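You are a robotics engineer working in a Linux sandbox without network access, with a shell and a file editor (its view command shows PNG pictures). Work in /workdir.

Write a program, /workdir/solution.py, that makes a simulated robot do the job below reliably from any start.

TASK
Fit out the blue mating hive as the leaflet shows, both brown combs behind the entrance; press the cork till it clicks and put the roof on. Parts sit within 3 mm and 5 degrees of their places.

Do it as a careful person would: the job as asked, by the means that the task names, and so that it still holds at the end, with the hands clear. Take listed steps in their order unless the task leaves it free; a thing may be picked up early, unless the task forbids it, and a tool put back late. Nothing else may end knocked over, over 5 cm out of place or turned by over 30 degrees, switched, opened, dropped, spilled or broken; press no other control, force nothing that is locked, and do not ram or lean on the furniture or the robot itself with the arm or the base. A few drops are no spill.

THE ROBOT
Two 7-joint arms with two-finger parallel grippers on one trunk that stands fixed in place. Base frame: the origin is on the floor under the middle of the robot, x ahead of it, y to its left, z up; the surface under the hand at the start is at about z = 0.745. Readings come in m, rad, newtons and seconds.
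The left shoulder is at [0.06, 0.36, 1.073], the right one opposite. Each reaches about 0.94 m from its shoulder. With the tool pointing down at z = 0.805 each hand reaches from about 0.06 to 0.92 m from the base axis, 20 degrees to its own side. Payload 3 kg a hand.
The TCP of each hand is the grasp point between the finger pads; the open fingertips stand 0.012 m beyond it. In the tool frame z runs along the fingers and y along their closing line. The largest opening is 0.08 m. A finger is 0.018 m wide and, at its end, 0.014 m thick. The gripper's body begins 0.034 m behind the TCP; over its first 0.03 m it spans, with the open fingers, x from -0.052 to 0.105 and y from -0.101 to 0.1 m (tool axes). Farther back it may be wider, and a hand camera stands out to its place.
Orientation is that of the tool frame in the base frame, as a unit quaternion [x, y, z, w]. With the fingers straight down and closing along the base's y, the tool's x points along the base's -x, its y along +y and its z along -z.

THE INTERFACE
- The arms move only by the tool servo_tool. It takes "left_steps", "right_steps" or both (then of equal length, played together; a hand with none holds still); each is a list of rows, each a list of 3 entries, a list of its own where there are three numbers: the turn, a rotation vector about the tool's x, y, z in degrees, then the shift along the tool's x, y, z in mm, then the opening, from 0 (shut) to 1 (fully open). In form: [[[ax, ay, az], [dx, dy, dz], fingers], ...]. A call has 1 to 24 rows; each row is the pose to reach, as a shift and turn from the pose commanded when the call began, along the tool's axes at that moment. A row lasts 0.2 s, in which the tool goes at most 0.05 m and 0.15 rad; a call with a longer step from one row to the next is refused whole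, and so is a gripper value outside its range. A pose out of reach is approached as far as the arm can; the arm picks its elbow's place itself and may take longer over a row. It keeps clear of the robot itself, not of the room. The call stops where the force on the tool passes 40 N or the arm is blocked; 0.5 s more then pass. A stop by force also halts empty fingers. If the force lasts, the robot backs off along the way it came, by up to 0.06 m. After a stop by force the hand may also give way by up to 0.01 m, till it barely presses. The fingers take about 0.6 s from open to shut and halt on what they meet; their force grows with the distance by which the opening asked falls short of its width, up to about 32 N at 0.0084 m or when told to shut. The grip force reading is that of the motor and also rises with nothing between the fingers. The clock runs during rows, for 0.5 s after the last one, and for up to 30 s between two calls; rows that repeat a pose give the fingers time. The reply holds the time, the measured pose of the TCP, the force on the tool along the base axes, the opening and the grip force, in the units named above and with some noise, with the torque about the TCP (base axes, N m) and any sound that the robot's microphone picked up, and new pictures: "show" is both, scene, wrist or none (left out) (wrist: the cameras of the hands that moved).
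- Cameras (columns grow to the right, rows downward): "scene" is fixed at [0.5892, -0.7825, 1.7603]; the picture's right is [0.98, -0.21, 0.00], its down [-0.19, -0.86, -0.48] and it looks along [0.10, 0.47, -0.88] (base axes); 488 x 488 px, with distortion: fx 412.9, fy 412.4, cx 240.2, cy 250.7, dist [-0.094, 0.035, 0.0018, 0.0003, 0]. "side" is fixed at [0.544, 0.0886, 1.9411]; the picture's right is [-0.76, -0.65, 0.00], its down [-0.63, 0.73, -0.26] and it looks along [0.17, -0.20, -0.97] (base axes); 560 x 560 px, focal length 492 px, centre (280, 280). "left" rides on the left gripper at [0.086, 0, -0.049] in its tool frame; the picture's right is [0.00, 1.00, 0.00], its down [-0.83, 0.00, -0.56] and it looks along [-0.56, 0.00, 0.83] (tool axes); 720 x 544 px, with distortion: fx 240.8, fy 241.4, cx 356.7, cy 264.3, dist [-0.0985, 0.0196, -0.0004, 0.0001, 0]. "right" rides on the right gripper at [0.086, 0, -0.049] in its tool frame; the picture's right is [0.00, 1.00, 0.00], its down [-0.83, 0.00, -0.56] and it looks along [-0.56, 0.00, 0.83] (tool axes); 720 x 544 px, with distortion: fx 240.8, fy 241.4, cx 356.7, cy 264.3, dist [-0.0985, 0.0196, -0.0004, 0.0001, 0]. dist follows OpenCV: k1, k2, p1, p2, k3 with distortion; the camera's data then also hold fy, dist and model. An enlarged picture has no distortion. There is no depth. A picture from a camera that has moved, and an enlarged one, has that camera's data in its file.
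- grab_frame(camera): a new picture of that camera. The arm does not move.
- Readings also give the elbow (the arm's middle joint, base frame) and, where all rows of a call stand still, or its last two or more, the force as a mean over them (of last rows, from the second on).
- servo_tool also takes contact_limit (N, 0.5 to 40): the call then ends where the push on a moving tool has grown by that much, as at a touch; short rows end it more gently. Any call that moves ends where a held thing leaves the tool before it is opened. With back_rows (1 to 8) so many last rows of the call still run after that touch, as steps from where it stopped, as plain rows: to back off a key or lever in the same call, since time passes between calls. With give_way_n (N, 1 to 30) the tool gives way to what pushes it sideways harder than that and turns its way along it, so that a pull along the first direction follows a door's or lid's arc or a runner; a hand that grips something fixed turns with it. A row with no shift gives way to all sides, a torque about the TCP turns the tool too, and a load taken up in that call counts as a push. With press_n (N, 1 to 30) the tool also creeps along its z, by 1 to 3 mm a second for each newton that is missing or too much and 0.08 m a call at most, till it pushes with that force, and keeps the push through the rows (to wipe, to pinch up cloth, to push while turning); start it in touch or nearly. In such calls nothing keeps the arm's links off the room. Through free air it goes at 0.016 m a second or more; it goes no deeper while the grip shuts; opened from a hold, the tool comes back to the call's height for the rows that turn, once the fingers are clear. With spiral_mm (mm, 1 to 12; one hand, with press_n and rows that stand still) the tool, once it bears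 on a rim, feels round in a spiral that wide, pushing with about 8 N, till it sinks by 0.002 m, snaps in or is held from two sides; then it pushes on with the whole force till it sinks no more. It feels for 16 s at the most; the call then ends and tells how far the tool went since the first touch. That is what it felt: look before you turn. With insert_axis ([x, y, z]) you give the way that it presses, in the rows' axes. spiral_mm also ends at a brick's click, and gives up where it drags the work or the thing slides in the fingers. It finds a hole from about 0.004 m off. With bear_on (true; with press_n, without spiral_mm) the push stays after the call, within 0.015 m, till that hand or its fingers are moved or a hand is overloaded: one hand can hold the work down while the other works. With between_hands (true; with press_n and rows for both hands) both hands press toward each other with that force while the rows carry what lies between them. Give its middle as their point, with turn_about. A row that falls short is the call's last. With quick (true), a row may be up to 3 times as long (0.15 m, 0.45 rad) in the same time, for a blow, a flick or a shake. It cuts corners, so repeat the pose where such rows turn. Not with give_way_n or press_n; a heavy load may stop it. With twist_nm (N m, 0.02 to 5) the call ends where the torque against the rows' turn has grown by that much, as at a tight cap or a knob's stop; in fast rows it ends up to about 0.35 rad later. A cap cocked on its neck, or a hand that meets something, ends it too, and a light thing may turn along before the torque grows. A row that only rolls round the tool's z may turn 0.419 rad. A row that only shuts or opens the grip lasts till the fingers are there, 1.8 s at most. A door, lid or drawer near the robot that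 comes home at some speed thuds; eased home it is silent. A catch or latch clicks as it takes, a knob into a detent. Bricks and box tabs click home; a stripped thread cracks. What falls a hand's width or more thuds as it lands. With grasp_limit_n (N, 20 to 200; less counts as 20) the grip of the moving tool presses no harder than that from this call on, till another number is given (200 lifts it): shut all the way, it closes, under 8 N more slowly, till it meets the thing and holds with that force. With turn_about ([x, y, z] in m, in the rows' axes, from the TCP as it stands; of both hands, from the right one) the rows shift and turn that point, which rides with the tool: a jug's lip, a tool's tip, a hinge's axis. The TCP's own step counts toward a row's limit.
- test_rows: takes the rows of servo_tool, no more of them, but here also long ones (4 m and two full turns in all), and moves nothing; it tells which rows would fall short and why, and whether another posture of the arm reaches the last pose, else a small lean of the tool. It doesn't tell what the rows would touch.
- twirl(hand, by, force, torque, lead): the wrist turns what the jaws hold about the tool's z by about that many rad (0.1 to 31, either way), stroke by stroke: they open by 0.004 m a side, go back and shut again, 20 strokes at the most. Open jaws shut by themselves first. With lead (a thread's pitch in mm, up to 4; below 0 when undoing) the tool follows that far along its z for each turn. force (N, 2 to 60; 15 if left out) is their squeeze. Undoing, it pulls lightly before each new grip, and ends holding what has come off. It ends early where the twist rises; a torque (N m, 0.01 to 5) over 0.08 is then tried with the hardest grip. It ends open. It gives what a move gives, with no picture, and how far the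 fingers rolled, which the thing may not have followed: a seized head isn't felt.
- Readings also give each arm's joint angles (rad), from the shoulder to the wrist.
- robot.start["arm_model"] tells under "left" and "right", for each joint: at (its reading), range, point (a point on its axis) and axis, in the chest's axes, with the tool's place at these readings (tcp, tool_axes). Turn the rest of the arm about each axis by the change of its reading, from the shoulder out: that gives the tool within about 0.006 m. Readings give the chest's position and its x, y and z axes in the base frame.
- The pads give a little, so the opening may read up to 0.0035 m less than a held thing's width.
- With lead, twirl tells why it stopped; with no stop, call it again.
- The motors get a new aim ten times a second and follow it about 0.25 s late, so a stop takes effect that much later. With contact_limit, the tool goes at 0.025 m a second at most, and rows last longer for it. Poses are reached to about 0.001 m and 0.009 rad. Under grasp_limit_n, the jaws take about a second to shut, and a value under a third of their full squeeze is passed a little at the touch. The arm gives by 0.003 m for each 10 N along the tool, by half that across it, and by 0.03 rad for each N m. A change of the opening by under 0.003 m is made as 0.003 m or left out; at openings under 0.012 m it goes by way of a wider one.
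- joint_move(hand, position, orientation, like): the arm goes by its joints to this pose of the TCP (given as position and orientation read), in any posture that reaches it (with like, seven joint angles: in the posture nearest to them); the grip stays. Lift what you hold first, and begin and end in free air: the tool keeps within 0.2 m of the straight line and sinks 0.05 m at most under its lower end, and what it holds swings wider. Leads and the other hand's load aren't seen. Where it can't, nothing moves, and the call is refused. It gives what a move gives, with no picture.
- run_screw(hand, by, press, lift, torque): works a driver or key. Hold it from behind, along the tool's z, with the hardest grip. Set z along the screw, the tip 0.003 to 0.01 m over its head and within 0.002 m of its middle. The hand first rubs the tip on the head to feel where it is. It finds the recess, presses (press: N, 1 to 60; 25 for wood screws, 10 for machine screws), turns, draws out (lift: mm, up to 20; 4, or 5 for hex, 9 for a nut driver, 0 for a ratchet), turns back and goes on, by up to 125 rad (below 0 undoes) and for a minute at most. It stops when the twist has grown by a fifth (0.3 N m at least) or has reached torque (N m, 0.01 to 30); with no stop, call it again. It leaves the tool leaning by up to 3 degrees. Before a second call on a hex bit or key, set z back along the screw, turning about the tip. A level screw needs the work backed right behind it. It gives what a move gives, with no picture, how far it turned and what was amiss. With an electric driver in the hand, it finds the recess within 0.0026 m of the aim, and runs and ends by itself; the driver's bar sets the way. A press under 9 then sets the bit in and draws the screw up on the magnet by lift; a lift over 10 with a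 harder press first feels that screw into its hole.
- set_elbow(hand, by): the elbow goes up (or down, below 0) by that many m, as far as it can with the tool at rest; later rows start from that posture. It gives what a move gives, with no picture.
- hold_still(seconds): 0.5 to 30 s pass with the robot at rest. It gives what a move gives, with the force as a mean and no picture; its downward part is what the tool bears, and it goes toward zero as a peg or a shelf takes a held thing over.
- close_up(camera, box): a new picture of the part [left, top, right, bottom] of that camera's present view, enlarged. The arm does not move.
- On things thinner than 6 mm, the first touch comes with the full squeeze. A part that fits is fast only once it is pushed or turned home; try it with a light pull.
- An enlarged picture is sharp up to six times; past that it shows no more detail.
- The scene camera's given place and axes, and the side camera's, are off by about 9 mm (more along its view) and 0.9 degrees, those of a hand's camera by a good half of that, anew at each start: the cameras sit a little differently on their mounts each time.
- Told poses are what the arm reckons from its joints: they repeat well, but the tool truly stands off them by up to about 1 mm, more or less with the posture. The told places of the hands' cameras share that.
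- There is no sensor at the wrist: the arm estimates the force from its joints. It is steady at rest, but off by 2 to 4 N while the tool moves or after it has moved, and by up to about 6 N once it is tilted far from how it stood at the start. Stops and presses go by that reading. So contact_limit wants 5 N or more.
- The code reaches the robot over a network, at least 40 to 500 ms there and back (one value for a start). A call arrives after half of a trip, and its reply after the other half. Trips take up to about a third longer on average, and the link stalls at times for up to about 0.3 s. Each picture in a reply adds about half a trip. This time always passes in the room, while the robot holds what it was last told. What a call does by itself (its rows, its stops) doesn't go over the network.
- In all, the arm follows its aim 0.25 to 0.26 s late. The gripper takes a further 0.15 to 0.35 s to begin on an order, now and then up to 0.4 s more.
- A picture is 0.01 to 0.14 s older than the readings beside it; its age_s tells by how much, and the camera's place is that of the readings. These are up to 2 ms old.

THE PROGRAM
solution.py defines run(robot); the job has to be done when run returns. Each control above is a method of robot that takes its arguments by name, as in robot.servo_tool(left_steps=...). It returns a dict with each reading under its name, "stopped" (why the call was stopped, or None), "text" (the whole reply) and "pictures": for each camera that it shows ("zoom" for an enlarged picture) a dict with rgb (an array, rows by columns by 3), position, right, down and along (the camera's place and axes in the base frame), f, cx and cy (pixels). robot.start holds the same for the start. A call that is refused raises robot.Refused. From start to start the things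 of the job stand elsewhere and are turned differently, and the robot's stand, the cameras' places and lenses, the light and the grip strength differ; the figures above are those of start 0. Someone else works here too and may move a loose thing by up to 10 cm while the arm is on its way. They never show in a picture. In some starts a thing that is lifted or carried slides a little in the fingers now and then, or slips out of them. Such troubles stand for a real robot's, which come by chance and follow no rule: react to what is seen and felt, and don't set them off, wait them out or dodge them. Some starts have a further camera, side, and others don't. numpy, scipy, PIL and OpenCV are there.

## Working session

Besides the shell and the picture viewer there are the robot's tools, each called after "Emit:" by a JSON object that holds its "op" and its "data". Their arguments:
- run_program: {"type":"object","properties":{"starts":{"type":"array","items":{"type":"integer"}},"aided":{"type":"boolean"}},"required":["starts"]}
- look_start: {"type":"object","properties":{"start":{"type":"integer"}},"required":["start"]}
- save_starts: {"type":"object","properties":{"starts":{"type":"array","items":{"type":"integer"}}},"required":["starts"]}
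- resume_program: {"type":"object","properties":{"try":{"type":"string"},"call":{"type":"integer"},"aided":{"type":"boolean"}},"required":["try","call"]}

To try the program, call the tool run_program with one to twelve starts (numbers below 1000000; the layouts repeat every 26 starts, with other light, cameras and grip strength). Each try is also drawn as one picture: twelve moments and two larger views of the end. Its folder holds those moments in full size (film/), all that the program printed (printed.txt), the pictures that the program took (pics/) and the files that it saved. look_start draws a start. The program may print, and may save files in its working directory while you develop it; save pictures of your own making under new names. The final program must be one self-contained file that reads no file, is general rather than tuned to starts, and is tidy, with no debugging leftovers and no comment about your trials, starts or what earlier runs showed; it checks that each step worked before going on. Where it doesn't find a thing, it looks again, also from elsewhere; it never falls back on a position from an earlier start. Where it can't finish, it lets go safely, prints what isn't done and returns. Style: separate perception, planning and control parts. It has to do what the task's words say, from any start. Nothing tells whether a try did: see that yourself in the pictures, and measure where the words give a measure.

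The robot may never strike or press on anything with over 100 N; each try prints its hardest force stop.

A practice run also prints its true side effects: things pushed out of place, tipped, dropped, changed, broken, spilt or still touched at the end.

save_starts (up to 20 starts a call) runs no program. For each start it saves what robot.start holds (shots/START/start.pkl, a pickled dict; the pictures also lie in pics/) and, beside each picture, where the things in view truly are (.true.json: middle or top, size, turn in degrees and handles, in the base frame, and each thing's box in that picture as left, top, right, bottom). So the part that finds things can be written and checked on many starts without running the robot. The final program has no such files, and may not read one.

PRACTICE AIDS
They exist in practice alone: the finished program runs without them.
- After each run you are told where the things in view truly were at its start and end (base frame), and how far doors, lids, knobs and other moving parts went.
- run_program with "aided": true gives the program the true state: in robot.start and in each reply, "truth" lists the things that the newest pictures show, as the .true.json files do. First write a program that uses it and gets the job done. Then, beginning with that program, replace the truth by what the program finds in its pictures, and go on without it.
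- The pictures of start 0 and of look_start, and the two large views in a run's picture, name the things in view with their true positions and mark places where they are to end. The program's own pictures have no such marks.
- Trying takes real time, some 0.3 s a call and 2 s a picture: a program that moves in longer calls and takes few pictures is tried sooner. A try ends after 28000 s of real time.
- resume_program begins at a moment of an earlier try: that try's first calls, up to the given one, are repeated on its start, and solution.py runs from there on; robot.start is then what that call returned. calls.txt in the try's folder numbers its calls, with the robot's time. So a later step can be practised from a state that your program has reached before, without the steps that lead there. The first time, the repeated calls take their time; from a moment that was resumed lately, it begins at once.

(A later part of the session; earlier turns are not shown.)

```bash
cd /workdir && wc -l src/* && ls && cat src/g4_tight.py
```

```text
   234 src/a_geometry.py
   254 src/b_models.py
   285 src/c_fitting.py
   228 src/d_finding.py
   232 src/e_world.py
   117 src/f_kinematics.py
   158 src/g1_room.py
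   202 src/g2_grasps.py
   119 src/g3_pushes.py
   182 src/g4_tight.py
   134 src/h_arm.py
   197 src/i_mover.py
   189 src/j_skills.py
   175 src/k_job.py
  2706 total
base.py
br.sh
build.py
dev.py
ed.py
f2.py
f3.py
f4.py
f5.py
f6.py
f7.py
f_hive.py
mk.py
mkres.py
pics
pr.sh
runs
s1.py
s2.py
s3.py
s4.py
s5.py
shots
solution.py
src
start0
t1.py
t10.py
t11.py
t12.py
t13.py
t14.py
t15.py
t16.py
t17.py
t18.py
t19.py
t2.py
t3.py
t4.py
t5.py
t6.py
t7.py
t8.py
t9.py
t_all.py
t_drop.py
t_log.py
t_nudge.py
t_only.py
t_res.py
t_survey.py
tools_ba.py
tools_mont.py
tools_rect.py
tools_truth.py
v
# ======================================================================================
# Planning, part 5: drawing a part out of a tight spot by a rough grasp, and setting it down
# ======================================================================================

DRAW = 60 * MM      # this far the part is drawn back along the fingers before it is lifted


def rough_grasps(body, turn):
    """Grasps with the tool turned like this, by which the jaws would shut on two opposite spots of a thing."""
    solid, into = body.solid, inverse(turn) @ body.pose
    skin = apply(into, solid.skin(solid.radius / 20))
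    sturdy = Solid(piece for piece in solid.pieces if piece.material not in DELICATE)
    delicate = sturdy.gaps(solid.skin(solid.radius / 20), 1 * MM) > 0.5 * MM
    tips = np.vstack([apply(into, solid.skin(solid.radius / 4))[:, ::2] + (0, depth * MM) for depth in (0, 5)])
    tips = np.unique(np.round(tips / (2 * MM)), axis=0) * 2 * MM
    aside, behind = np.abs(skin[:, 0] - tips[:, :1]), tips[:, 1:] - skin[:, 2]
    lane = (aside < 9.5 * MM) & (behind > -1 * MM)
    pad = (aside < 6.5 * MM) & (behind > 2.5 * MM) & (behind < 18 * MM)
    for k in np.flatnonzero(pad.any(1)):
        low, high = skin[lane[k], 1].min(), skin[lane[k], 1].max()
        touched = [pad[k] & (np.abs(skin[:, 1] - end) < 1.2 * MM) for end in (low, high)]
        if touched[0].any() and touched[1].any() and 2 * MM < high - low < 60 * MM:
            spots = [skin[side] for side in touched]
            skew = norm((spots[0].mean(0) - spots[1].mean(0))[::2]) / (high - low)
            if skew < 0.5:
                hold = inverse(into) @ shift(tips[k, 0], (low + high) / 2, tips[k, 1] - 11.8 * MM)
                shallow = ramp(tips[k, 1] - max(spot[:, 2].min() for spot in spots), 9 * MM, 3 * MM)
                gently = delicate[touched[0] | touched[1]].any()
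                yield Grasp(hold, high - low, high - low + 7 * MM, 4 * skew + 2 * shallow + 5 * gently, DRAW, 1.0,
                            20 if gently else 200)


@functools.lru_cache(maxsize=None)
def drawn_gripper(width_mm, opening_mm):
    """The space that the gripper passes through on its way in to a rough grasp, and while it shuts."""
    fingers = zip(finger_solid(width_mm).pieces, finger_solid(opening_mm).pieces)
    shapes = [np.vstack([shut.points, wide.points]) for shut, wide in fingers] + [p.points for p in PALM.pieces]
    return Solid(Piece(np.vstack([points, points - DRAW * EZ]) / MM, "robot") for points in shapes)


class Nook:
    """The surroundings of a thing that is hard to get at, and the ways in which the nearest tool may be turned."""

    def __init__(self, world, arms, name):
        self.body = body = world[name]
        others = world.without(name, *world.riders(name))
        self.relief, self.arm = Relief(others), min(arms, key=lambda arm: arm.chain.span(body.middle))
        self.others = [other for other in others if norm(other.middle - body.middle) < other.solid.radius + 0.25]
        skins = np.vstack([np.empty((0, 3)), *(apply(other.pose, other.solid.skin(5 * MM)) for other in self.others)])
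        self.obstacles = skins[(np.linalg.norm(skins - body.middle, axis=1) < 0.25)
                               & (skins[:, 2] > TABLE + BOARD + 2 * MM)]
        rack = yaw_of(world["frame board"].pose) if "frame board" in world.bodies else 0
        turns = np.array([tool_pose(body.middle, rack + heading) @ pose(rot(EY, lean))
                          for heading in np.arange(0, 360, 15) * DEG for lean in np.arange(-42, 43, 6) * DEG])
        self.turns = [(turn, strain) for turn, strain in zip(turns, self.arm.chain.strain(turns)) if strain < np.inf]

    def gap(self, gripper, tool):
        """How near the gripper comes to anything but the thing."""
        if self.relief.gripper_rise((tool @ shift(z=-DRAW))[None], 0, 1) > 0:
            return -np.inf
        corners = least_gap(apply(tool, gripper.points), self.others)
        return corners if corners < 0 else min(
            corners, gripper.gaps(apply(inverse(tool), self.obstacles), 5 * MM).min(initial=5 * MM))

    def room_to_draw(self, grasp):
        """The least gap that the gripper has on its way in, and the thing in it on its way out."""
        body = self.body
        tools = np.array([body.pose @ grasp.hold @ shift(z=-back) for back in np.linspace(0, DRAW, 5)])
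        gap = self.gap(drawn_gripper(round(grasp.width / MM), round(grasp.opening / MM)), tools[0])
        load = apply(inverse(grasp.hold), body.solid.skin(body.solid.radius / 8))
        if gap < 0 or max(self.relief.rise(tools[-1:], load, 2), self.relief.gripper_rise(tools[-1:], grasp.opening, 1)) > 0:
            return -np.inf
        return min(gap, least_gap(apply_all(tools[1:], load), self.others) + 3.5 * MM)

    def best(self, options, gap_of, poses_of):
        """Of these options, the cheapest that has room and is in reach; tight ones cost more."""
        best = None
        for option in sorted(options, key=lambda option: option.cost):
            if best and option.cost > best.cost:
                break
            gap = gap_of(option)
            option.cost += 3 * ramp(gap, 3 * MM, 0)
            if gap > 0 and (not best or option.cost < best.cost):
                tools = poses_of(option)
                if self.arm.chain.reaches(np.array([*tools, at_least(tools[0] @ shift(z=-DRAW), CARRY_LEVEL)])).all():
                    best = option
        return best


def plan_drawing_out(world, arms, name, failed):
    """The best rough grasp of a thing, as a leg with no place to go to; or None."""
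    nook, body, legs = Nook(world, arms, name), world[name], []
    for turn, strain in nook.turns:
        strain += 2 * sum(angle_between(turn, body.pose @ other.hold) < 20 * DEG for other in failed)
        legs += [Leg(grasp.cost + strain, nook.arm, grasp, body.pose, None) for grasp in rough_grasps(body, turn)]
    return nook.best(legs, lambda leg: nook.room_to_draw(leg.grasp), lambda leg: [body.pose @ leg.grasp.hold])


@dataclass
class Shove:
    """A push with the side of the shut fingers: the arm, the tool's pose behind the thing, and the way."""
    cost: float
    arm: object
    tool: np.ndarray
    way: np.ndarray


def ways_out(world, arms, name, relief):
    """The best few ways along which a thing can slide into more room, each with a cost."""
    middle, options = world[name].middle, []

    def cost_at(point):
        return 4 * ramp(relief.room(point, 2 * BOARD), 0.12, 0) + 2 * remoteness(arms[:1], point)
    for length, heading in itertools.product((70 * MM, 40 * MM), np.arange(0, 360, 20) * DEG):
        way = rot(EZ, heading) @ EX * length
        on_table = world.overhang(middle + way) < max(world.overhang(middle), -10 * MM)
        if on_table and cost_at(middle + way) < cost_at(middle) - 0.4 and slides_freely(world, name, way):
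            options.append((cost_at(middle + way), way))
    return sorted(options, key=lambda option: option[0])[:8]


def behind(body, turn, way, height):
    """The tool's pose, turned like this, with the fingertips this far above a thing's foot and just behind it."""
    tips = apply(turn, finger_solid(0).points)
    lowest = tips[tips[:, 2] < tips[:, 2].min() + 0.5 * MM].mean(0)
    tool = moved(turn, np.r_[body.middle[:2], body.corners[:, 2].min() + height] - lowest)
    backs = np.arange(0, body.solid.radius + 30 * MM, 2 * MM)[:, None] * unit(way)
    skin = apply(inverse(tool), apply(body.pose, body.solid.skin(body.solid.radius / 8)) + backs[:, None])
    near = np.flatnonzero(drawn_gripper(0, 0).gaps(skin, 3 * MM).min(1) < 2.5 * MM)
    return moved(tool, -backs[near[-1] + 1]) if len(near) and near[-1] + 1 < len(backs) else None


def plan_shove(world, arms, name):
    """The best push of a thing into more room, or None."""
    nook, body, gripper = Nook(world, arms, name), world[name], drawn_gripper(0, 0)
    heights = [height for height in (3 * MM, 7 * MM, 11 * MM) if height < np.ptp(body.corners[:, 2]) / 2]
    shoves = [Shove(cost + strain + height / (4 * MM) + abs(unit(way) @ turn[:3, 1]), nook.arm, moved(turn, EZ * height), way)
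              for cost, way in ways_out(world, [nook.arm], name, nook.relief)
              for turn, strain in nook.turns for height in heights]

    def gap_of(shove):
        shove.tool = behind(body, shove.tool, shove.way, shove.tool[2, 3] - body.middle[2])
        gap = np.inf if shove.tool is not None else -np.inf
        for share in np.linspace(0, 1, 6):
            gap = min(gap, nook.gap(gripper, moved(shove.tool, share * shove.way))) if gap > 0 else gap
        return gap
    return nook.best(shoves, gap_of, lambda shove: [shove.tool, moved(shove.tool, shove.way)])


def plan_clearing(world, arms, name, failed, cost):
    """A neighbour without which the part could be drawn out at well below this cost, and a leg that lifts it."""
    loose = [other for other in LEAFLET if other != name and other in world.bodies and not KINDS[other].lid and KINDS[other].rests
             and world.root(other) != "hive" and norm(world[other].middle - world[name].middle) < 0.16]
    for other in sorted(loose, key=lambda other: norm(world[other].middle - world[name].middle))[:3]:
        trial = world.copy()
        trial.take(other)
        leg = plan_drawing_out(trial, arms, name, failed)
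        lift = leg and leg.cost < cost - 2 and Planner(world, arms, other, LEAFLET[other]).lifting()
        if lift:
            return other, lift
    return None


def plan_setting_down(planner, arm):
    """The tool's pose that sets the part in the hand down, tilted as it is, where it can best be taken on from."""
    load, options, rated = arm.load, [], []
    for turn in np.arange(0, 360, 30) * DEG:
        turned = rot(EZ, turn) @ load.pose[:3, :3]
        for at, cost in level_poses(planner.world, planner.relief, [arm], load.solid, turned):
            tool = moved(at, EZ * 1.5 * MM) @ inverse(arm.held.pose)
            rise = max(float(planner.relief.gripper_rise(tool[None], arm.grasp.opening, 1)[0]), 0)
            cost += min(arm.chain.strain(tool[None])[0], 9) + rise / (2 * MM)
            options.append((cost, at, moved(tool, EZ * rise)))
    for cost, at, tool in sorted(options, key=lambda option: option[0]):
        if arm.chain.reaches(np.array([tool, at_least(tool, CARRY_LEVEL)])).all():
            taking = planner.costs(planner.taking(at))
            if (taking + planner.endings).min() < REGRASP_COST:
                return tool
            rated.append((cost + min((taking + planner.detours).min(), 30), tool))
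    if not rated:
        raise Setback(f"there is no room to set the {load.name} down")
    return min(rated, key=lambda option: option[0])[1]
```

```bash
cd /workdir && cat src/k_job.py
```

```text
# ======================================================================================
# The job: the leaflet's steps, each one checked
# ======================================================================================

MOST_TRIES = 12
MOST_NUDGES = 4


class Job:
    def __init__(self, robot):
        self.world = World()
        self.mover = Mover(robot, self.world)
        self.scout = Scout(self.mover)
        self.hands = Hands(self.scout)
        self.done = []
        self.failed = []        # grasps that came to nothing
        self.fumbles = 0        # setbacks with the present grip
        self.nudges = 0

    @property
    def loaded_arm(self):
        return next((arm for arm in self.mover.arms if arm.held), None)

    def refresh(self, name):
        """Find again whatever may have moved, and the part that is needed next."""
        world = self.world
        if name not in world.bodies and not self.loaded_arm:
            world.unsure.add(name)
        for other in SURVEY_ORDER:
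            if other in world.unsure:
                self.scout.find(other)

    def make_room(self):
        """Slide the hive to where the arms can do the rest of the job better; tells whether there is such a place."""
        leg = plan_hive_move(self.world, self.mover.arms, self.failed)
        if leg:
            self.failed.append(leg.grasp)
            self.hands.slide("hive", leg)
        return leg is not None

    def dig_out(self, name):
        """Draw a part out of a tight spot, or lift away what hems it in; tells whether there is a way to."""
        world, arms = self.world, self.mover.arms
        leg = plan_drawing_out(world, arms, name, self.failed)
        cost = leg.cost if leg else np.inf
        clearing = plan_clearing(world, arms, name, self.failed, cost) if cost > 4 else None
        if clearing:
            self.hands.pick(*clearing)
            self.hands.put_aside(clearing[1].arm)
        elif leg:
            self.failed.append(leg.grasp)
            self.hands.draw_out(name, leg)
        return bool(clearing or leg)

    def unblock(self, name, planner):
        """Move a part that no grasp can take to its place, or else the hive."""
        world = self.world
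        loose = name not in world.bases and not KINDS[name].lid and np.isfinite(planner.endings.min())
        if way_into_reach(self.mover.arms, world[name])[1].any():
            self.hands.drag(name)
        elif loose and self.dig_out(name):
            return
        elif world.near_its_place(name):
            self.hands.press(name)
            world.unsure.add(name)
        elif not self.make_room():
            self.hands.drag(name)

    def carry(self, name):
        """Bring a part one leg nearer to its place."""
        planner, arm = Planner(self.world, self.mover.arms, name, LEAFLET[name]), self.loaded_arm
        if arm and (arm.held.name != name or (self.fumbles >= 2 and KINDS[name].rests)):
            return self.hands.put_aside(arm)
        leg = planner.from_hand(arm) if arm else planner.from_table(self.failed)
        if leg is None:
            return self.hands.put_aside(arm) if arm else self.unblock(name, planner)
        if not arm:
            if KINDS[name].lid:
                self.scout.measure(leg.arm, "hive")
            self.failed.append(leg.grasp)
            self.fumbles = 0
            self.hands.pick(name, leg)
        self.hands.deliver(leg)
        self.failed.clear()
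        if leg.where.base:
            self.scout.check_seat(leg.arm, name, leg.where)
        else:
            self.world.unsure.add(name)

    def recover(self):
        """After a setback: note a part that was lost, and draw the hands up."""
        for arm in self.mover.arms:
            if arm.held and not arm.holding:
                self.world.put(arm.held.name, set_down(arm.held.solid, arm.load.pose, TABLE + BOARD))
                self.world.unsure.add(arm.held.name)
                arm.held = None
            self.fumbles += arm.held is not None
            self.mover.rise(arm)

    def is_seated(self, name):
        return self.world.bases.get(name) == LEAFLET[name].base and name not in self.world.unsure

    def is_done(self, name):
        if not self.is_seated(name):
            return False
        if LEAFLET[name].roomy:
            return self.nudges >= MOST_NUDGES or plan_centring(self.world, name) is None
        return name != "cork" or any(arm.clicked for arm in self.mover.arms)

    def bring_home(self, name):
        """Centre a seated part that has play, or press it in."""
        if LEAFLET[name].roomy:
            self.nudges += 1
            self.hands.centre(name)
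        else:
            self.hands.press(name)

    def step(self, name):
        """Tells whether the part came to sit in its place."""
        if name in self.world.bodies and name not in self.world.bases and tilt_of(self.world[name].pose) > 15 * DEG:
            self.world.unsure.add(name)
        for arm in self.mover.arms:
            arm.clicked = False
        for _ in range(MOST_TRIES):
            try:
                self.refresh(name)
                if not self.is_seated(name):
                    self.carry(name)
                elif not self.is_done(name):
                    self.bring_home(name)
            except Setback as setback:
                print(f"{name}: {setback}")
                self.recover()
            if self.is_done(name):
                return True
        return False

    def prepare(self):
        """See to it that the hive stands well."""
        for _ in range(MOST_TRIES):
            try:
                self.refresh("hive")
                self.make_room()
                return
            except Setback as setback:
                print(f"hive: {setback}")
                self.recover()

    def run(self):
        self.scout.survey()
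        self.prepare()
        for name in LEAFLET:
            if not self.step(name):
                break
            self.done.append(name)

    def finish(self):
        for arm in self.mover.arms:
            try:
                if arm.held:
                    self.hands.put_aside(arm)
                self.mover.park(arm)
            except Setback as setback:
                print(setback)
        missing = [name for name in LEAFLET if name not in self.done]
        print("Not done: " + ", ".join(missing) if missing else "The hive is fitted out.")


def run(robot):
    job = Job(robot)
    try:
        job.run()
    except Setback as setback:
        print(f"Stopped: {setback}")
    job.finish()
```

```bash
cd /workdir && cat src/j_skills.py
```

```text
# ======================================================================================
# Control, part 3: picking, inserting, pressing and dragging
# ======================================================================================

HIVE_TOP = TABLE + KINDS["hive"].solid.high[2]
SIDESTEPS = np.array([(0, 0, 0), (0, 0, 0), (0.8, 0.8, 0), (-0.8, -0.8, 0), (0.8, -0.8, 0), (-0.8, 0.8, 0)]) * MM
PUSHES = (20, 30)   # N


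class Hands:
    def __init__(self, scout):
        self.scout, self.mover, self.world = scout, scout.mover, scout.world

    def grip(self, arm, name, start, grasp):
        """Shut the jaws on a thing; start is the twin of its pose that the grasp refers to."""
        world = self.world
        hold = inverse(world[name].pose) @ start @ grasp.hold
        arm.opening = grasp.opening
        self.mover.travel(arm, start @ grasp.hold @ shift(z=-grasp.standoff))
        self.scout.sight(arm, name)
        world.unsure.add(name)
        self.mover.lower(arm, arm.aim_for(world[name].pose @ hold) @ shift(z=-grasp.standoff))
        self.scout.sight(arm, name)
        tool = arm.aim_for(world[name].pose @ hold)
        self.mover.grope(arm, [tool @ shift(z=-grasp.standoff), tool], 3.5 * MM)
        arm.set_fingers(0, grasp_limit_n=min(KINDS[name].squeeze, grasp.squeeze))
        arm.held, arm.grasp = body_of(name, inverse(grasp.hold)), grasp
        if not arm.holding:
            self.let_go(arm)
            raise Setback(f"the jaws missed the {name}")
        world.unsure.discard(name)

    def let_go(self, arm):
        arm.held = None
        arm.set_fingers(max(arm.grasp.opening, arm.width + 4 * MM))
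        back = arm.aim @ shift(z=-STANDOFF)
        arm.move(creep(arm.aim, back, 8 * MM) + line(back, self.mover.over(arm, moved(back, EZ * 45 * MM))))

    def pick(self, name, leg):
        arm = leg.arm
        self.grip(arm, name, leg.start, leg.grasp)
        self.world.take(name)
        loose = moved(arm.aim, EZ * 20 * MM)
        arm.move(creep(arm.aim, loose, 5 * MM) + line(loose, self.mover.over(arm, loose)))

    def slide(self, name, leg):
        """Take a thing by its wall and slide it over the table to the leg's place."""
        arm, world = leg.arm, self.world
        self.grip(arm, name, leg.start, leg.grasp)
        hold = inverse(world[name].pose) @ arm.aim
        try:
            arm.feel([at @ hold for at in creep(world[name].pose, leg.where.seat, 5 * MM)], 20)
        finally:
            world.put(name, arm.tool @ inverse(hold))
            world.unsure.add(name)
            self.let_go(arm)

    def draw_out(self, name, leg):
        """Take a part out of a tight spot and set it down in the open."""
        arm = leg.arm
        self.grip(arm, name, leg.start, leg.grasp)
        self.world.take(name)
        arm.feel(creep(arm.aim, arm.aim @ shift(z=-leg.grasp.standoff), 4 * MM), 12)
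        if not arm.holding:
            raise Setback(f"the {name} slipped from the fingers")
        self.put_aside(arm)

    def put_aside(self, arm):
        """Set the part in the hand down on a roomy spot of the table."""
        name = arm.held.name
        tool = plan_setting_down(Planner(self.world, self.mover.arms, name, LEAFLET[name]), arm)
        self.mover.travel(arm, tool)
        arm.feel(creep(arm.aim, tool, 4 * MM))
        self.world.put(name, arm.load.pose)
        self.world.unsure.add(name)
        self.let_go(arm)

    def tool_for(self, arm, where, height):
        """The tool's pose that has the part this far above its seat."""
        return moved(self.world.goal(where) @ inverse(arm.held.pose), EZ * height)

    def line_up(self, arm, where, height):
        """Bring the part to this height above its seat, and measure there how the two stand."""
        goal = self.tool_for(arm, where, height)
        if distance(goal, arm.aim) > 0.2 * MM:
            self.mover.lower(arm, goal)
        self.scout.take_aim(arm, where)

    def release_height(self, arm, where):
        """How far above the seat the fingers have room to open."""
        relief = Relief(self.world.without())
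        rise = float(relief.gripper_rise(self.tool_for(arm, where, 0)[None], arm.grasp.opening, 1)[0])
        if rise > where.drop + 3 * MM:
            raise Setback(f"the {arm.held.name} has shifted in the fingers")
        return rise + 1 * MM if rise > 1 * MM else max(rise, 0.4 * MM)

    def deliver(self, leg):
        """Carry the part in the hand to the leg's place, put it in and let go."""
        arm, where, name = leg.arm, leg.where, leg.arm.held.name
        self.mover.travel(arm, self.tool_for(arm, where, where.entry + 20 * MM))
        clear = HIVE_TOP + 12 * MM - body_of(name, self.world.goal(where)).corners[:, 2].min()
        if clear > where.entry + 25 * MM:
            self.line_up(arm, where, clear)
        for sidestep in SIDESTEPS:
            self.line_up(arm, where, max(where.entry, self.release_height(arm, where)) + 6 * MM)
            if self.insert(arm, where, sidestep):
                self.world.put(name, self.world.goal(where))
                self.let_go(arm)
                return
        if where.base:
            self.world.unsure.add(self.world.root(where.base))
        raise Setback(f"the {name} did not go in")

    def insert(self, arm, where, sidestep):
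        """One straight way down to the seat; tells whether the part got there or fell, and draws it back if not."""
        rise = self.release_height(arm, where)
        heights = np.unique(np.maximum([where.entry + 4 * MM, where.entry - 6 * MM, rise + 4 * MM, rise], rise))[::-1]
        stops = [moved(arm.aim_for(self.tool_for(arm, where, height)), sidestep) for height in heights]
        arm.move(creep(arm.aim, stops[0], 2 * MM) + stops[:1])
        rows = []
        for start, end in zip(stops, stops[1:]):
            rows += creep(start, end, 1.5 * MM if start is stops[0] or end is stops[-1] else 5 * MM)
        arm.feel(rows)
        if not arm.holding or arm.tool[2, 3] - stops[-1][2, 3] < (2.5 if where.base else 8) * MM:
            return True
        arm.move(creep(arm.aim, at_least(arm.aim, stops[0][2, 3] + 2 * MM), 4 * MM))
        return False

    def touch(self, arm, tool, name):
        """Set the shut fingertips on a thing, as at this pose; tells whether they met it."""
        arm.opening, hold = 0, inverse(self.world[name].pose) @ tool
        self.mover.travel(arm, tool)
        self.scout.sight(arm, self.world.root(name))
        tool = pose(tool[:3, :3], (self.world[name].pose @ hold)[:3, 3])
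        self.mover.lower(arm, moved(tool, EZ * 6 * MM))
        return arm.feel(creep(arm.aim, moved(tool, -EZ * 11 * MM), 1.2 * MM), 6)

    def press(self, name):
        """Press a part down into its seat with the shut fingertips."""
        body = self.world[name]
        top = np.r_[body.middle[:2], body.corners[:, 2].max()]
        arm, tool = fingertip_pose(self.mover.arms, Relief(self.world.without()), top)
        if self.touch(arm, tool, name):
            for force in PUSHES:
                if not arm.clicked:
                    arm.bear_down([arm.aim] * 6, force)
            if not arm.clicked:
                arm.feel(creep(arm.aim, moved(arm.aim, -EZ * 6 * MM), 0.4 * MM), 8)
            arm.ease_off()
        self.mover.rise(arm)

    def stroke(self, arm, tool, name, way, force):
        """Draw a thing along this way with the shut fingertips pressed on its top, as at this pose."""
        if self.touch(arm, tool, name):
            self.world.unsure.add(name)
            for share in (0, 0.5, 0.5) if norm(way) > 20 * MM else (0, 1):
                rows = creep(arm.aim, moved(arm.aim, share * way), min(norm(way) / 5, 3 * MM))
                arm.bear_down(rows + rows[-1:] * 2, force)
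            self.world.put(name, moved(self.world[name].pose, way))
            arm.ease_off()
        self.mover.rise(arm)

    def drag(self, name):
        """Draw a thing that is out of reach nearer."""
        arm, tool, way = plan_drag(self.world, self.mover.arms, name)
        self.stroke(arm, tool, name, way, 8)
        self.world.unsure.add(name)

    def shove(self, name, shove):
        """Push a thing along the table with the side of the shut fingers."""
        arm, start = shove.arm, shove.tool @ shift(z=-DRAW)
        arm.opening = 0
        self.mover.travel(arm, start)
        self.scout.sight(arm, name)
        self.world.unsure.add(name)
        self.mover.lower(arm, arm.aim_for(start))
        self.mover.grope(arm, [arm.aim_for(shove.tool)], 3.5 * MM)
        arm.feel(creep(arm.aim, moved(arm.aim, shove.way), 3 * MM))
        self.world.put(name, moved(self.world[name].pose, (arm.tool - shove.tool)[:3, 3] * (1, 1, 0)))
        free = moved(arm.aim, -3 * MM * unit(shove.way))
        arm.move([free] + creep(free, free @ shift(z=-DRAW), 8 * MM))
        self.mover.rise(arm)

    def centre(self, name):
        """Slide a part toward the middle of its seat."""
        spot, way = plan_centring(self.world, name)
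        arm, tool = fingertip_pose(self.mover.arms, Relief(self.world.without()), spot + way / 2)
        self.stroke(arm, moved(tool, -way / 2), name, way, 5)
        self.scout.check_seat(arm, name, LEAFLET[name])
```

```bash
cd /workdir && cat src/a_geometry.py src/b_models.py
```

```text
import functools
import itertools
from dataclasses import dataclass, field, replace

import cv2
import numpy as np
from scipy import ndimage
from scipy.spatial import ConvexHull
from scipy.spatial.transform import Rotation

# ======================================================================================
# Geometry: rigid poses (4 x 4, metres) and solids made of convex pieces
# ======================================================================================

MM = 0.001
DEG = np.pi / 180
EX, EY, EZ = np.eye(3)


def pose(rotation=None, position=(0, 0, 0)):
    result = np.eye(4)
    if rotation is not None:
        result[:3, :3] = rotation
    result[:3, 3] = position
    return result


def shift(x=0.0, y=0.0, z=0.0):
    return pose(None, (x, y, z))


def rot(axis, angle=1.0):
    return Rotation.from_rotvec(np.asarray(axis, float) * angle).as_matrix()


def rotvec(rotation):
    return Rotation.from_matrix(rotation[:3, :3]).as_rotvec()


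def inverse(frame):
    return pose(frame[:3, :3].T, -frame[:3, :3].T @ frame[:3, 3])


def apply(frame, points):
    return np.asarray(points) @ frame[:3, :3].T + frame[:3, 3]


def apply_all(frames, points):
    return points @ frames[:, :3, :3].transpose(0, 2, 1) + frames[:, None, :3, 3]


def moved(frame, offset):
    return pose(frame[:3, :3], frame[:3, 3] + offset)


def unit(vector):
    vector = np.asarray(vector, float)
    return vector / np.maximum(np.linalg.norm(vector, axis=-1, keepdims=True), 1e-12)


def norm(vector):
    return float(np.linalg.norm(vector))


def angle_between(first, second):
    """The angle of the turn that takes one pose's axes into the other's."""
    return float(np.arccos(np.clip((np.sum(first[:3, :3] * second[:3, :3]) - 1) / 2, -1, 1)))


def distance(first, second):
    return norm(first[:3, 3] - second[:3, 3])


def tilt_of(frame):
    return float(np.arccos(np.clip(frame[2, 2], -1, 1)))


def yaw_of(frame):
    return float(np.arctan2(frame[1, 0] - frame[0, 1], frame[0, 0] + frame[1, 1]))


def upright(x, y, z, yaw):
    return pose(rot(EZ, yaw), (x, y, z))


def align(first, second):
    """The smallest rotation that takes one direction into another."""
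    first, second = unit(first), unit(second)
    axis = np.cross(first, second)
    if norm(axis) < 1e-9:
        if first @ second > 0:
            return np.eye(3)
        axis = np.cross(first, EX if abs(first[0]) < 0.9 else EY)
    return rot(unit(axis), np.arccos(np.clip(first @ second, -1, 1)))


def between(first, second, share):
    turn = rotvec(first[:3, :3].T @ second[:3, :3])
    return pose(first[:3, :3] @ rot(turn, share), first[:3, 3] + share * (second[:3, 3] - first[:3, 3]))


class Piece:
    """A convex solid: the hull of points given in millimetres."""

    def __init__(self, points, material):
        self.points = np.asarray(points, float) * MM
        self.material = material
        hull = ConvexHull(self.points)
        planes, face_of = [], []
        for equation in hull.equations:
            same = [k for k, plane in enumerate(planes) if np.abs(plane - equation).max() < 1e-6]
            face_of.append(same[0] if same else len(planes))
            if not same:
                planes.append(equation)
        self.normals, self.offsets = np.array(planes)[:, :3], -np.array(planes)[:, 3]
        edges = [(*np.delete(corners, k), face_of[facet], face_of[other])
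                 for facet, corners in enumerate(hull.simplices)
                 for k, other in enumerate(hull.neighbors[facet]) if face_of[facet] < face_of[other]]
        self.edges, self.triangles = np.array(edges), hull.simplices
        self.centre = (self.points.min(0) + self.points.max(0)) / 2
        self.radius = np.linalg.norm(self.points - self.centre, axis=1).max()


class Solid:
    """A union of convex pieces."""

    def __init__(self, pieces):
        self.pieces = list(pieces)
        self.points = np.vstack([piece.points for piece in self.pieces])
        self.low, self.high = self.points.min(0), self.points.max(0)
        self.centre = (self.low + self.high) / 2
        self.radius = np.linalg.norm(self.points - self.centre, axis=1).max()
        first = np.cumsum([0] + [len(piece.points) for piece in self.pieces])
        self.edge_ends = np.vstack([piece.edges[:, :2] + at for piece, at in zip(self.pieces, first)])
        self.edge_normals = np.vstack([piece.normals[piece.edges[:, 2:]] for piece in self.pieces])
        self.piece_centres = np.array([piece.centre for piece in self.pieces])
        self.piece_radii = np.array([piece.radius for piece in self.pieces])

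    @functools.lru_cache(maxsize=None)
    def skin(self, spacing):
        """Points all over the surface."""
        points = []
        for piece in self.pieces:
            for corners in piece.points[piece.triangles]:
                count = int(np.linalg.norm(corners - np.roll(corners, 1, 0), axis=1).max() / spacing * 1.5) + 1
                first, second = np.triu_indices(count + 1)
                points.append(np.column_stack([first, second - first, count - second]) @ corners / count)
        points = np.vstack(points)
        outermost = np.argsort(-np.linalg.norm(points - self.centre, axis=1))
        cells = np.round(points[outermost] / spacing)
        return points[outermost[np.unique(cells, axis=0, return_index=True)[1]]]

    def gaps(self, points, reach):
        """How far each point (in the solid's frame) stands off it, up to reach."""
        flat = points.reshape(-1, 3)
        result = np.full(len(flat), reach)
        near = np.flatnonzero(np.all((flat > self.low - reach) & (flat < self.high + reach), axis=1))
        for piece in self.pieces if len(near) else ():
            result[near] = np.minimum(result[near], (flat[near] @ piece.normals.T - piece.offsets).max(1))
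        return result.reshape(points.shape[:-1])


@dataclass(eq=False)
class Body:
    """A solid at a pose."""
    name: str
    solid: Solid
    pose: np.ndarray

    @property
    def middle(self):
        return apply(self.pose, self.solid.centre)

    @property
    def corners(self):
        return apply(self.pose, self.solid.points)

    def at(self, new_pose):
        return Body(self.name, self.solid, new_pose)


def cast(origin, directions, bodies):
    """First hits of unit rays: their length, the normal and material there, and the body's index."""
    count = len(directions)
    length, normal = np.full(count, np.inf), np.zeros((count, 3))
    material, owner = np.full(count, "", object), np.full(count, -1)
    for index, body in enumerate(bodies):
        turn = body.pose[:3, :3]
        start, ways = (origin - body.pose[:3, 3]) @ turn, directions @ turn
        offsets = body.solid.piece_centres - start
        passing = (offsets ** 2).sum(1) - (ways @ offsets.T) ** 2 < body.solid.piece_radii ** 2
        for k in np.flatnonzero(passing.any(0)):
            piece, rays = body.solid.pieces[k], np.flatnonzero(passing[:, k])
            slope = ways[rays] @ piece.normals.T
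            slope[np.abs(slope) < 1e-12] = 1e-12
            crossing = (piece.offsets - piece.normals @ start) / slope
            entries = np.where(slope < 0, crossing, -np.inf)
            face, entry = entries.argmax(1), entries.max(1)
            hit = (entry < np.where(slope > 0, crossing, np.inf).min(1)) & (entry > 0) & (entry < length[rays])
            rays = rays[hit]
            length[rays], normal[rays] = entry[hit], piece.normals[face[hit]] @ turn.T
            material[rays], owner[rays] = piece.material, index
    return length, normal, material, owner


def box(xs, ys, zs, material):
    return Piece(list(itertools.product(xs, ys, zs)), material)


def bevelled(xs, ys, zs, bevel, material):
    """A box with all its edges cut off."""
    spans = [sorted(span) for span in (xs, ys, zs)]
    inner = [(low + bevel, high - bevel) for low, high in spans]
    return Piece([point for axis in range(3)
                  for point in itertools.product(*[(spans if k == axis else inner)[k] for k in range(3)])], material)


def rounded(xs, ys, zs, radius, material):
    """A box with all its edges rounded."""
    steps = np.arange(5) * np.pi / 8
    octant = np.array([EZ] + [rot(EZ, around) @ rot(EY, down) @ EZ for down in steps[1:] for around in steps])
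    middle, half = np.mean([xs, ys, zs], axis=1), np.ptp([xs, ys, zs], axis=1) / 2
    return Piece(np.vstack([middle + signs * (half - radius + radius * octant)
                            for signs in itertools.product((-1, 1), repeat=3)]), material)


def prism(profile_xz, ys, material):
    return Piece([(x, y, z) for x, z in profile_xz for y in ys], material)


def turned(profile_rz, material, centre=(0, 0), sides=24):
    angles = np.arange(sides) * 2 * np.pi / sides
    return Piece([(centre[0] + r * np.cos(a), centre[1] + r * np.sin(a), z)
                  for r, z in profile_rz for a in angles], material)
# ======================================================================================
# Models: the things of the job and the gripper (millimetres, origin at the bottom's middle)
# ======================================================================================

TABLE = 0.745
BOARD = 12 * MM
ROUND = 24          # turns about its axis that stand for a round thing's


@dataclass
class Colour:
    """A hue, and the saturations and brightnesses from which a pixel begins to count and counts fully."""
    hue: float
    spread: float
    saturation: tuple
    brightness: tuple = (8, 20)
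    stands_out: bool = True     # from the wood around it


COLOURS = {
    "blue": Colour(205, 28, (0.10, 0.22)),
    "red": Colour(6, 11, (0.55, 0.72)),
    "purple": Colour(280, 28, (0.30, 0.45)),
    "green": Colour(118, 38, (0.30, 0.45)),
    "yellow": Colour(47, 9, (0.58, 0.70)),
    "orange": Colour(27, 11, (0.62, 0.96), (30, 55)),
    "white": Colour(0, 400, (0.52, 0.20), (50, 90), False),
    "brown": Colour(25, 16, (0.15, 0.35), (175, 140), False),
}

DELICATE = ("wax",)

SLOTS_X = (-95, -63, -31, 1, 33)
EXCLUDER_X, FEEDER_X, ENTRANCE_X = 52, 85, -47
RACK_X, RACK_Y = (-63, -20, 23, 66, 109), 65


def hive_solid():
    pieces = [box((-119, 119), (-59.7, 59.7), (0, 8), "blue"),
              box((ENTRANCE_X - 40, ENTRANCE_X + 40), (-85, -59.7), (1.5, 7.7), "blue")]
    gaps = [(x - 9.7, x + 9.7) for x in SLOTS_X] + [(EXCLUDER_X - 2.7, EXCLUDER_X + 2.7)]
    ends = [-111.5, *itertools.chain(*gaps), 111.5]
    for side in (-1, 1):
        pieces += [box((-119, 119), (side * 48, side * 59.7), (0, 81.7), "blue"),
                   box((-119, 119), (side * 55, side * 59.7), (0, 100), "blue"),
                   box((side * 111.5, side * 119), (-59.7, 59.7), (0, 94.5), "blue"),
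                   box((side * 114.4, side * 119), (-59.7, 59.7), (0, 100), "blue"),
                   box((ENTRANCE_X + side * 21, ENTRANCE_X + side * 25.8), (-68, -59.7), (7.7, 39.2), "steel"),
                   box((ENTRANCE_X + side * 15, ENTRANCE_X + side * 21), (-68, -64.7), (7.7, 39.2), "steel")]
        pieces += [box((EXCLUDER_X + way * 2.7, EXCLUDER_X + way * 6.3), (side * 42, side * 48), (8, 85.2), "wood")
                   for way in (-1, 1)]
        for start, end in zip(ends[::2], ends[1::2]):
            tops = (start + 2 * (start > ends[0]), end - 2 * (end < ends[-1]))
            profile = [*itertools.product((start, end), (81.7, 90.4)), *((x, 94.5) for x in tops)]
            pieces.append(prism(profile, (side * 48, side * 55), "wood"))
    return Solid(pieces)


def feeder_solid():
    pieces = [box((-22, 22), (-43.6, 43.6), (0, 4), "orange")]
    for side in (-1, 1):
        pieces += [box((side * 22, side * 25), (-46.4, 46.4), (0, 83.6), "orange"),
                   box((-22, 22), (side * 43.6, side * 46.4), (0, 83.6), "orange")]
    return Solid(pieces)


def frame_solid(colour, comb_half):
    pieces = [box((-9, 9), (-53.5, 53.5), (66, 78), colour), box((-6, 6), (-44, 44), (0, 4), colour),
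              box((-comb_half, comb_half), (-39.5, 39.5), (4, 66), colour)]
    return Solid(pieces + [box((-6, 6), (side * 39.5, side * 44), (0, 66), colour) for side in (-1, 1)])


def cover_solid():
    holes = [turned([(radius, 5), (radius, 6.02)], "hole", (x, 0)) for x, radius in ((ENTRANCE_X, 6.1), (FEEDER_X, 11))]
    return Solid([box((-113, 113), (-53.5, 53.5), (0, 6), "amber"),
                  bevelled((-10, 45), (-7, 7), (5.9, 20), 2, "handle"), *holes])


def frame_board_solid():
    pieces = [box((-140, 140), (-135, 135), (0, 12), "wood"),
              box((-115.5, -49.5), (-122.5, -92.5), (12, 27), "wood"),
              box((-103.5, -61.5), (-110, -105), (26, 27.02), "hole"),
              box((-132, -34), (-64.5, -25.5), (12, 46), "wood"),
              turned([(6.1, 45), (6.1, 46.02)], "hole", (-54.5, -45)),
              box((-130, -102), (RACK_Y - 55, RACK_Y + 55), (12, 35), "wood")]
    for side in (-1, 1):
        rail = (RACK_Y + side * 48, RACK_Y + side * 58)
        pieces += [box((-84, 131), rail, (74, 86), "wood"),
                   box((-84, 131), (RACK_Y + side * 55, RACK_Y + side * 58), (86, 90), "wood"),
                   box((-84, -74), rail, (12, 74), "wood"), box((121, 131), rail, (12, 74), "wood")]
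    return Solid(pieces)


@functools.lru_cache(maxsize=None)
def finger_solid(opening_mm):
    pieces = []
    for side in (-1, 1):
        def across(*ys):
            return [side * (opening_mm / 2 + y) for y in ys]
        pieces += [prism([(x * half, z) for half, z in ((9.3, -7.5), (9.3, 9), (6.5, 11.8)) for x in (-1, 1)],
                         across(0, 15.3), "robot"),
                   Piece([(x * half, y, z) for half, ys, z in ((9.5, (1, 16), -7), (11, (12, 27), -23))
                          for x in (-1, 1) for y in across(*ys)], "robot"),
                   box((-11, 11), across(10, 27), (-36, -23), "robot")]
    return Solid(pieces)


PALM = Solid([
    Piece([(x * half, y, z) for half, z in ((21, -34), (31, -65), (31, -112)) for x in (-1, 1) for y in (-102, 102)],
          "robot"),
    box((-53, -20), (-14, 14), (-84, -46), "robot"),
    Piece([(x, y, z) for x, z in ((76, -51), (112, -51), (112, -85), (30, -105), (30, -85)) for y in (-15, 15)],
          "lens"),
    box((-25, 25), (-105, 95), (-160, -112), "robot"),
    turned([(48, -112), (55, -260)], "robot", sides=12)])


def gripper_solid(opening):
    pieces = [piece for piece in PALM.pieces if piece.material == "robot"]
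    return Solid([*finger_solid(round(opening / MM)).pieces, *pieces])


@dataclass
class Site:
    """A place where the pads can hold a thing: its middle, the closing line, the width and a cost."""
    point: tuple
    closing: np.ndarray
    width: float
    cost: float = 0.0
    play: float = 9.0       # how much wider the jaws come
    step: float = 15.0      # degrees between the sides from which they may come


@dataclass(eq=False)
class Kind:
    solid: Solid
    colour: str = None      # by which it can be found in any pose
    spins: int = 1          # equal turns about z that leave it, and its sites, as they were
    sites: list = ()
    rests: tuple = (EZ,)    # its own directions that may point up when it is set down
    flats: tuple = (EZ,)    # those that point up where it shows level faces to find it by
    on_table: bool = False  # always stands upright on the bare table
    lid: bool = False       # hides its seat from the camera
    flips: bool = False     # is the same upside down
    squeeze: float = 200    # the hardest grip that it may be given, in N

    @property
    def least_support(self):
        """How well pictures have to bear it out; the plain outline of a lid is easily met by chance."""
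        return 0.62 if self.lid else 0.38


def frame_kind(colour, comb_half):
    sites = [Site((0, 0, 72), EX, 18), Site((0, 25, 72), EX, 18, 1.5), Site((0, 46, 72), EX, 18, 2.5),
             Site((4, 54, 72), EZ, 12, 3), Site((-4, 54, 72), EZ, 12, 3)]
    return Kind(frame_solid(colour, comb_half), colour, 2, sites, rests=(unit((0, 66, 9.5)),), flats=(EX,))


BROWN_COMB, YELLOW_FRAME = frame_kind("brown", 8.5), frame_kind("yellow", 1)

KINDS = {
    "hive": Kind(hive_solid(), on_table=True, rests=(), sites=[
        site for side in (-1, 1) for site in (*(Site((x, side * 53.85, 91), EY, 11.7) for x in (-79, -15, 17)),
                                              Site((side * 115.25, 0, 89), EX, 7.5, 1),
                                              Site((0, side * 57.35, 99), EY, 4.7, 2))]),
    "frame board": Kind(frame_board_solid(), on_table=True),
    "roof board": Kind(Solid([box((-135, 135), (-145, 145), (0, 12), "wood")]), spins=2, on_table=True),
    "feeder": Kind(feeder_solid(), "orange", 2, [
        Site((23.5, 0, 77), EX, 3), Site((0, 45, 77), EY, 3, 1),
        *(Site((0, y, z), EX, 50, 1) for y in (0, 32) for z in (12, 42, 74))], rests=(EZ, EY)),
    "fondant": Kind(Solid([rounded((-17.7, 17.7), (-39, 39), (0, 66), 5, "white")]), "white", 2, [
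        Site((0, 0, 58), EX, 36), Site((0, 29, 33), EX, 36, 1), Site((7, 0, 33), EZ, 66, 1),
        *(Site((0, y, 54), EX, 36, 1) for y in (-29, 29))], rests=(EZ, EY), flips=True, squeeze=20),
    "excluder": Kind(Solid([box((-2, 2), (-47, 47), (0, 84), "green")]), "green", 2, [
        Site((0, 0, 76), EX, 4), *(Site((0, 40, z), EX, 4, 2) for z in (42, 76))], rests=(), flats=(), flips=True),
    "brown comb 1": BROWN_COMB, "brown comb 2": BROWN_COMB,
    "yellow frame 1": YELLOW_FRAME, "yellow frame 2": YELLOW_FRAME, "yellow frame 3": YELLOW_FRAME,
    "gate": Kind(Solid([box((-20, 20), (-2, 2), (0, 52), "red"), bevelled((-8, 8), (-19, -1.9), (36, 52), 2, "red")]),
                 "red", 1, [Site((0, -12.5, 45), EX, 16), Site((0, 0, 8), EY, 4, 1),
                            *(Site((0, 0, z), EX, 40, 0.5) for z in (12, 28, 42)),
                            *(Site((x, 0, 18), EY, 4, 1) for x in (-13, 13)),
                            *(Site((x, 0, 26), EZ, 52, 1.5) for x in (-13, 13))],
                 rests=(-EY, EY, rot(EX, -65 * DEG) @ EZ), flats=()),
    "inner cover": Kind(cover_solid(), sites=[Site((1, 0, 14), EY, 14), Site((18, 0, 14), EY, 14, 1)], lid=True),
    "cell holder": Kind(Solid([turned([(2, 0), (4.3, 5), (5, 12), (5, 22)], "wax"), turned([(5, 22), (5, 30)], "cup"),
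                               turned([(11.8, 30), (11.8, 33)], "purple"),
                               turned([(6.7, 33), (6.7, 46), (5.7, 47)], "purple")]), "purple", ROUND,
                        [Site((0, 0, 41), EX, 13.4, step=7.5), Site((0, 0, 41), EX, 13.4, 2, 4.6, 7.5),
                         Site((0, 0, 31.5), EX, 23.6, 3)], rests=(rot(EY, 74 * DEG) @ EZ,), flats=()),
    "cork": Kind(Solid([turned([(8.7, 0), (10.2, 5), (10.2, 11)], "cork"),
                        turned([(14.9, 11), (14.9, 24.5), (13.4, 26)], "cork")]), None, ROUND,
                 [Site((0, 0, 19), EX, 29.8), Site((0, 0, 5), EX, 20.4, 2)], rests=(EZ, EX), flats=(EZ, -EZ)),
    "roof": Kind(Solid([box((-127.2, 127.2), (-68, 68), (0, 43), "grey"), box((-128, 128), (-69, 69), (43, 44), "tin"),
                        bevelled((-45, 45), (-8, 8), (43.9, 63), 3, "handle")]), None, 2,
                 [Site((0, 0, 53), EY, 16), Site((18, 0, 53), EY, 16, 1.5)], lid=True),
}


@dataclass(eq=False)
class Place:
    """Where a part goes: what it goes into (None for the open table) and its pose there."""
    base: str
    seat: np.ndarray
    entry: float = 0.0      # how far above its seat the part meets the narrowest spot
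    drop: float = 2 * MM    # how far it may slide into its seat by itself
    roomy: bool = False     # the seat's walls don't centre the part


def place(base, position_mm, entry_mm, drop_mm, turn=None):
    return Place(base, pose(turn, np.multiply(position_mm, MM)), entry_mm * MM, drop_mm * MM)


# The leaflet's steps.
LEAFLET = {
    "feeder": place("hive", (FEEDER_X, 0, 8), 86.5, 4),
    "fondant": replace(place("feeder", (0, 0, 4), 80, 45), roomy=True),
    "excluder": place("hive", (EXCLUDER_X, 0, 8), 77.2, 18),
    "brown comb 1": place("hive", (SLOTS_X[1], 0, 16), 18, 19),
    "brown comb 2": place("hive", (SLOTS_X[2], 0, 16), 18, 19),
    "yellow frame 1": place("hive", (SLOTS_X[0], 0, 16), 18, 19),
    "yellow frame 2": place("hive", (SLOTS_X[3], 0, 16), 18, 19),
    "yellow frame 3": place("hive", (SLOTS_X[4], 0, 16), 18, 19),
    "gate": place("hive", (ENTRANCE_X, -62, 8), 31.2, 16),
    "inner cover": place("hive", (0, 0, 94.5), 5.5, 2),
    "cell holder": place("inner cover", (ENTRANCE_X, 0, -24), 30, 10),
    "cork": place("inner cover", (FEEDER_X, 0, -5), 11, 2),
    "roof": place("hive", (0, 0, 85), 15, 2),
}

# The stands on the frame board: the parts are looked for there first, and can be put there to take a new grip.
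RACK = [place("frame board", (x, RACK_Y, 20), 70, 4) for x in RACK_X]
STANDS = {
    KINDS["excluder"]: [place("frame board", (-116, RACK_Y, 12), 23, 4)],
    BROWN_COMB: RACK,
    YELLOW_FRAME: RACK,
    KINDS["gate"]: [place("frame board", (-82.5, -107.5, 12), 15, 8, rot(EZ, turn)) for turn in (0, np.pi)],
    KINDS["cell holder"]: [place("frame board", (-54.5, -45, 16), 30, 10)],
    KINDS["cork"]: [place("frame board", (-111, -45, 35), 11, 4)],
}


def body_of(name, at):
    return Body(name, KINDS[name].solid, at)


def twins_of(name, at):
    """All poses in which the thing looks and works as it does at this one."""
    count = KINDS[name].spins
    if count == ROUND:
        level = np.cross(at[:3, 2], EZ) if np.sin(tilt_of(at)) > 0.2 else np.cross(EY, at[:3, 2])
        at = pose(np.column_stack([unit(level), np.cross(at[:3, 2], unit(level)), at[:3, 2]]), at[:3, 3])
    overturned = pose(rot(EX, np.pi), EZ * KINDS[name].solid.high[2])
    return np.array([at @ pose(rot(EZ, 2 * np.pi * k / count)) @ flip
                     for flip in (np.eye(4), overturned)[:1 + KINDS[name].flips] for k in range(count)])
```

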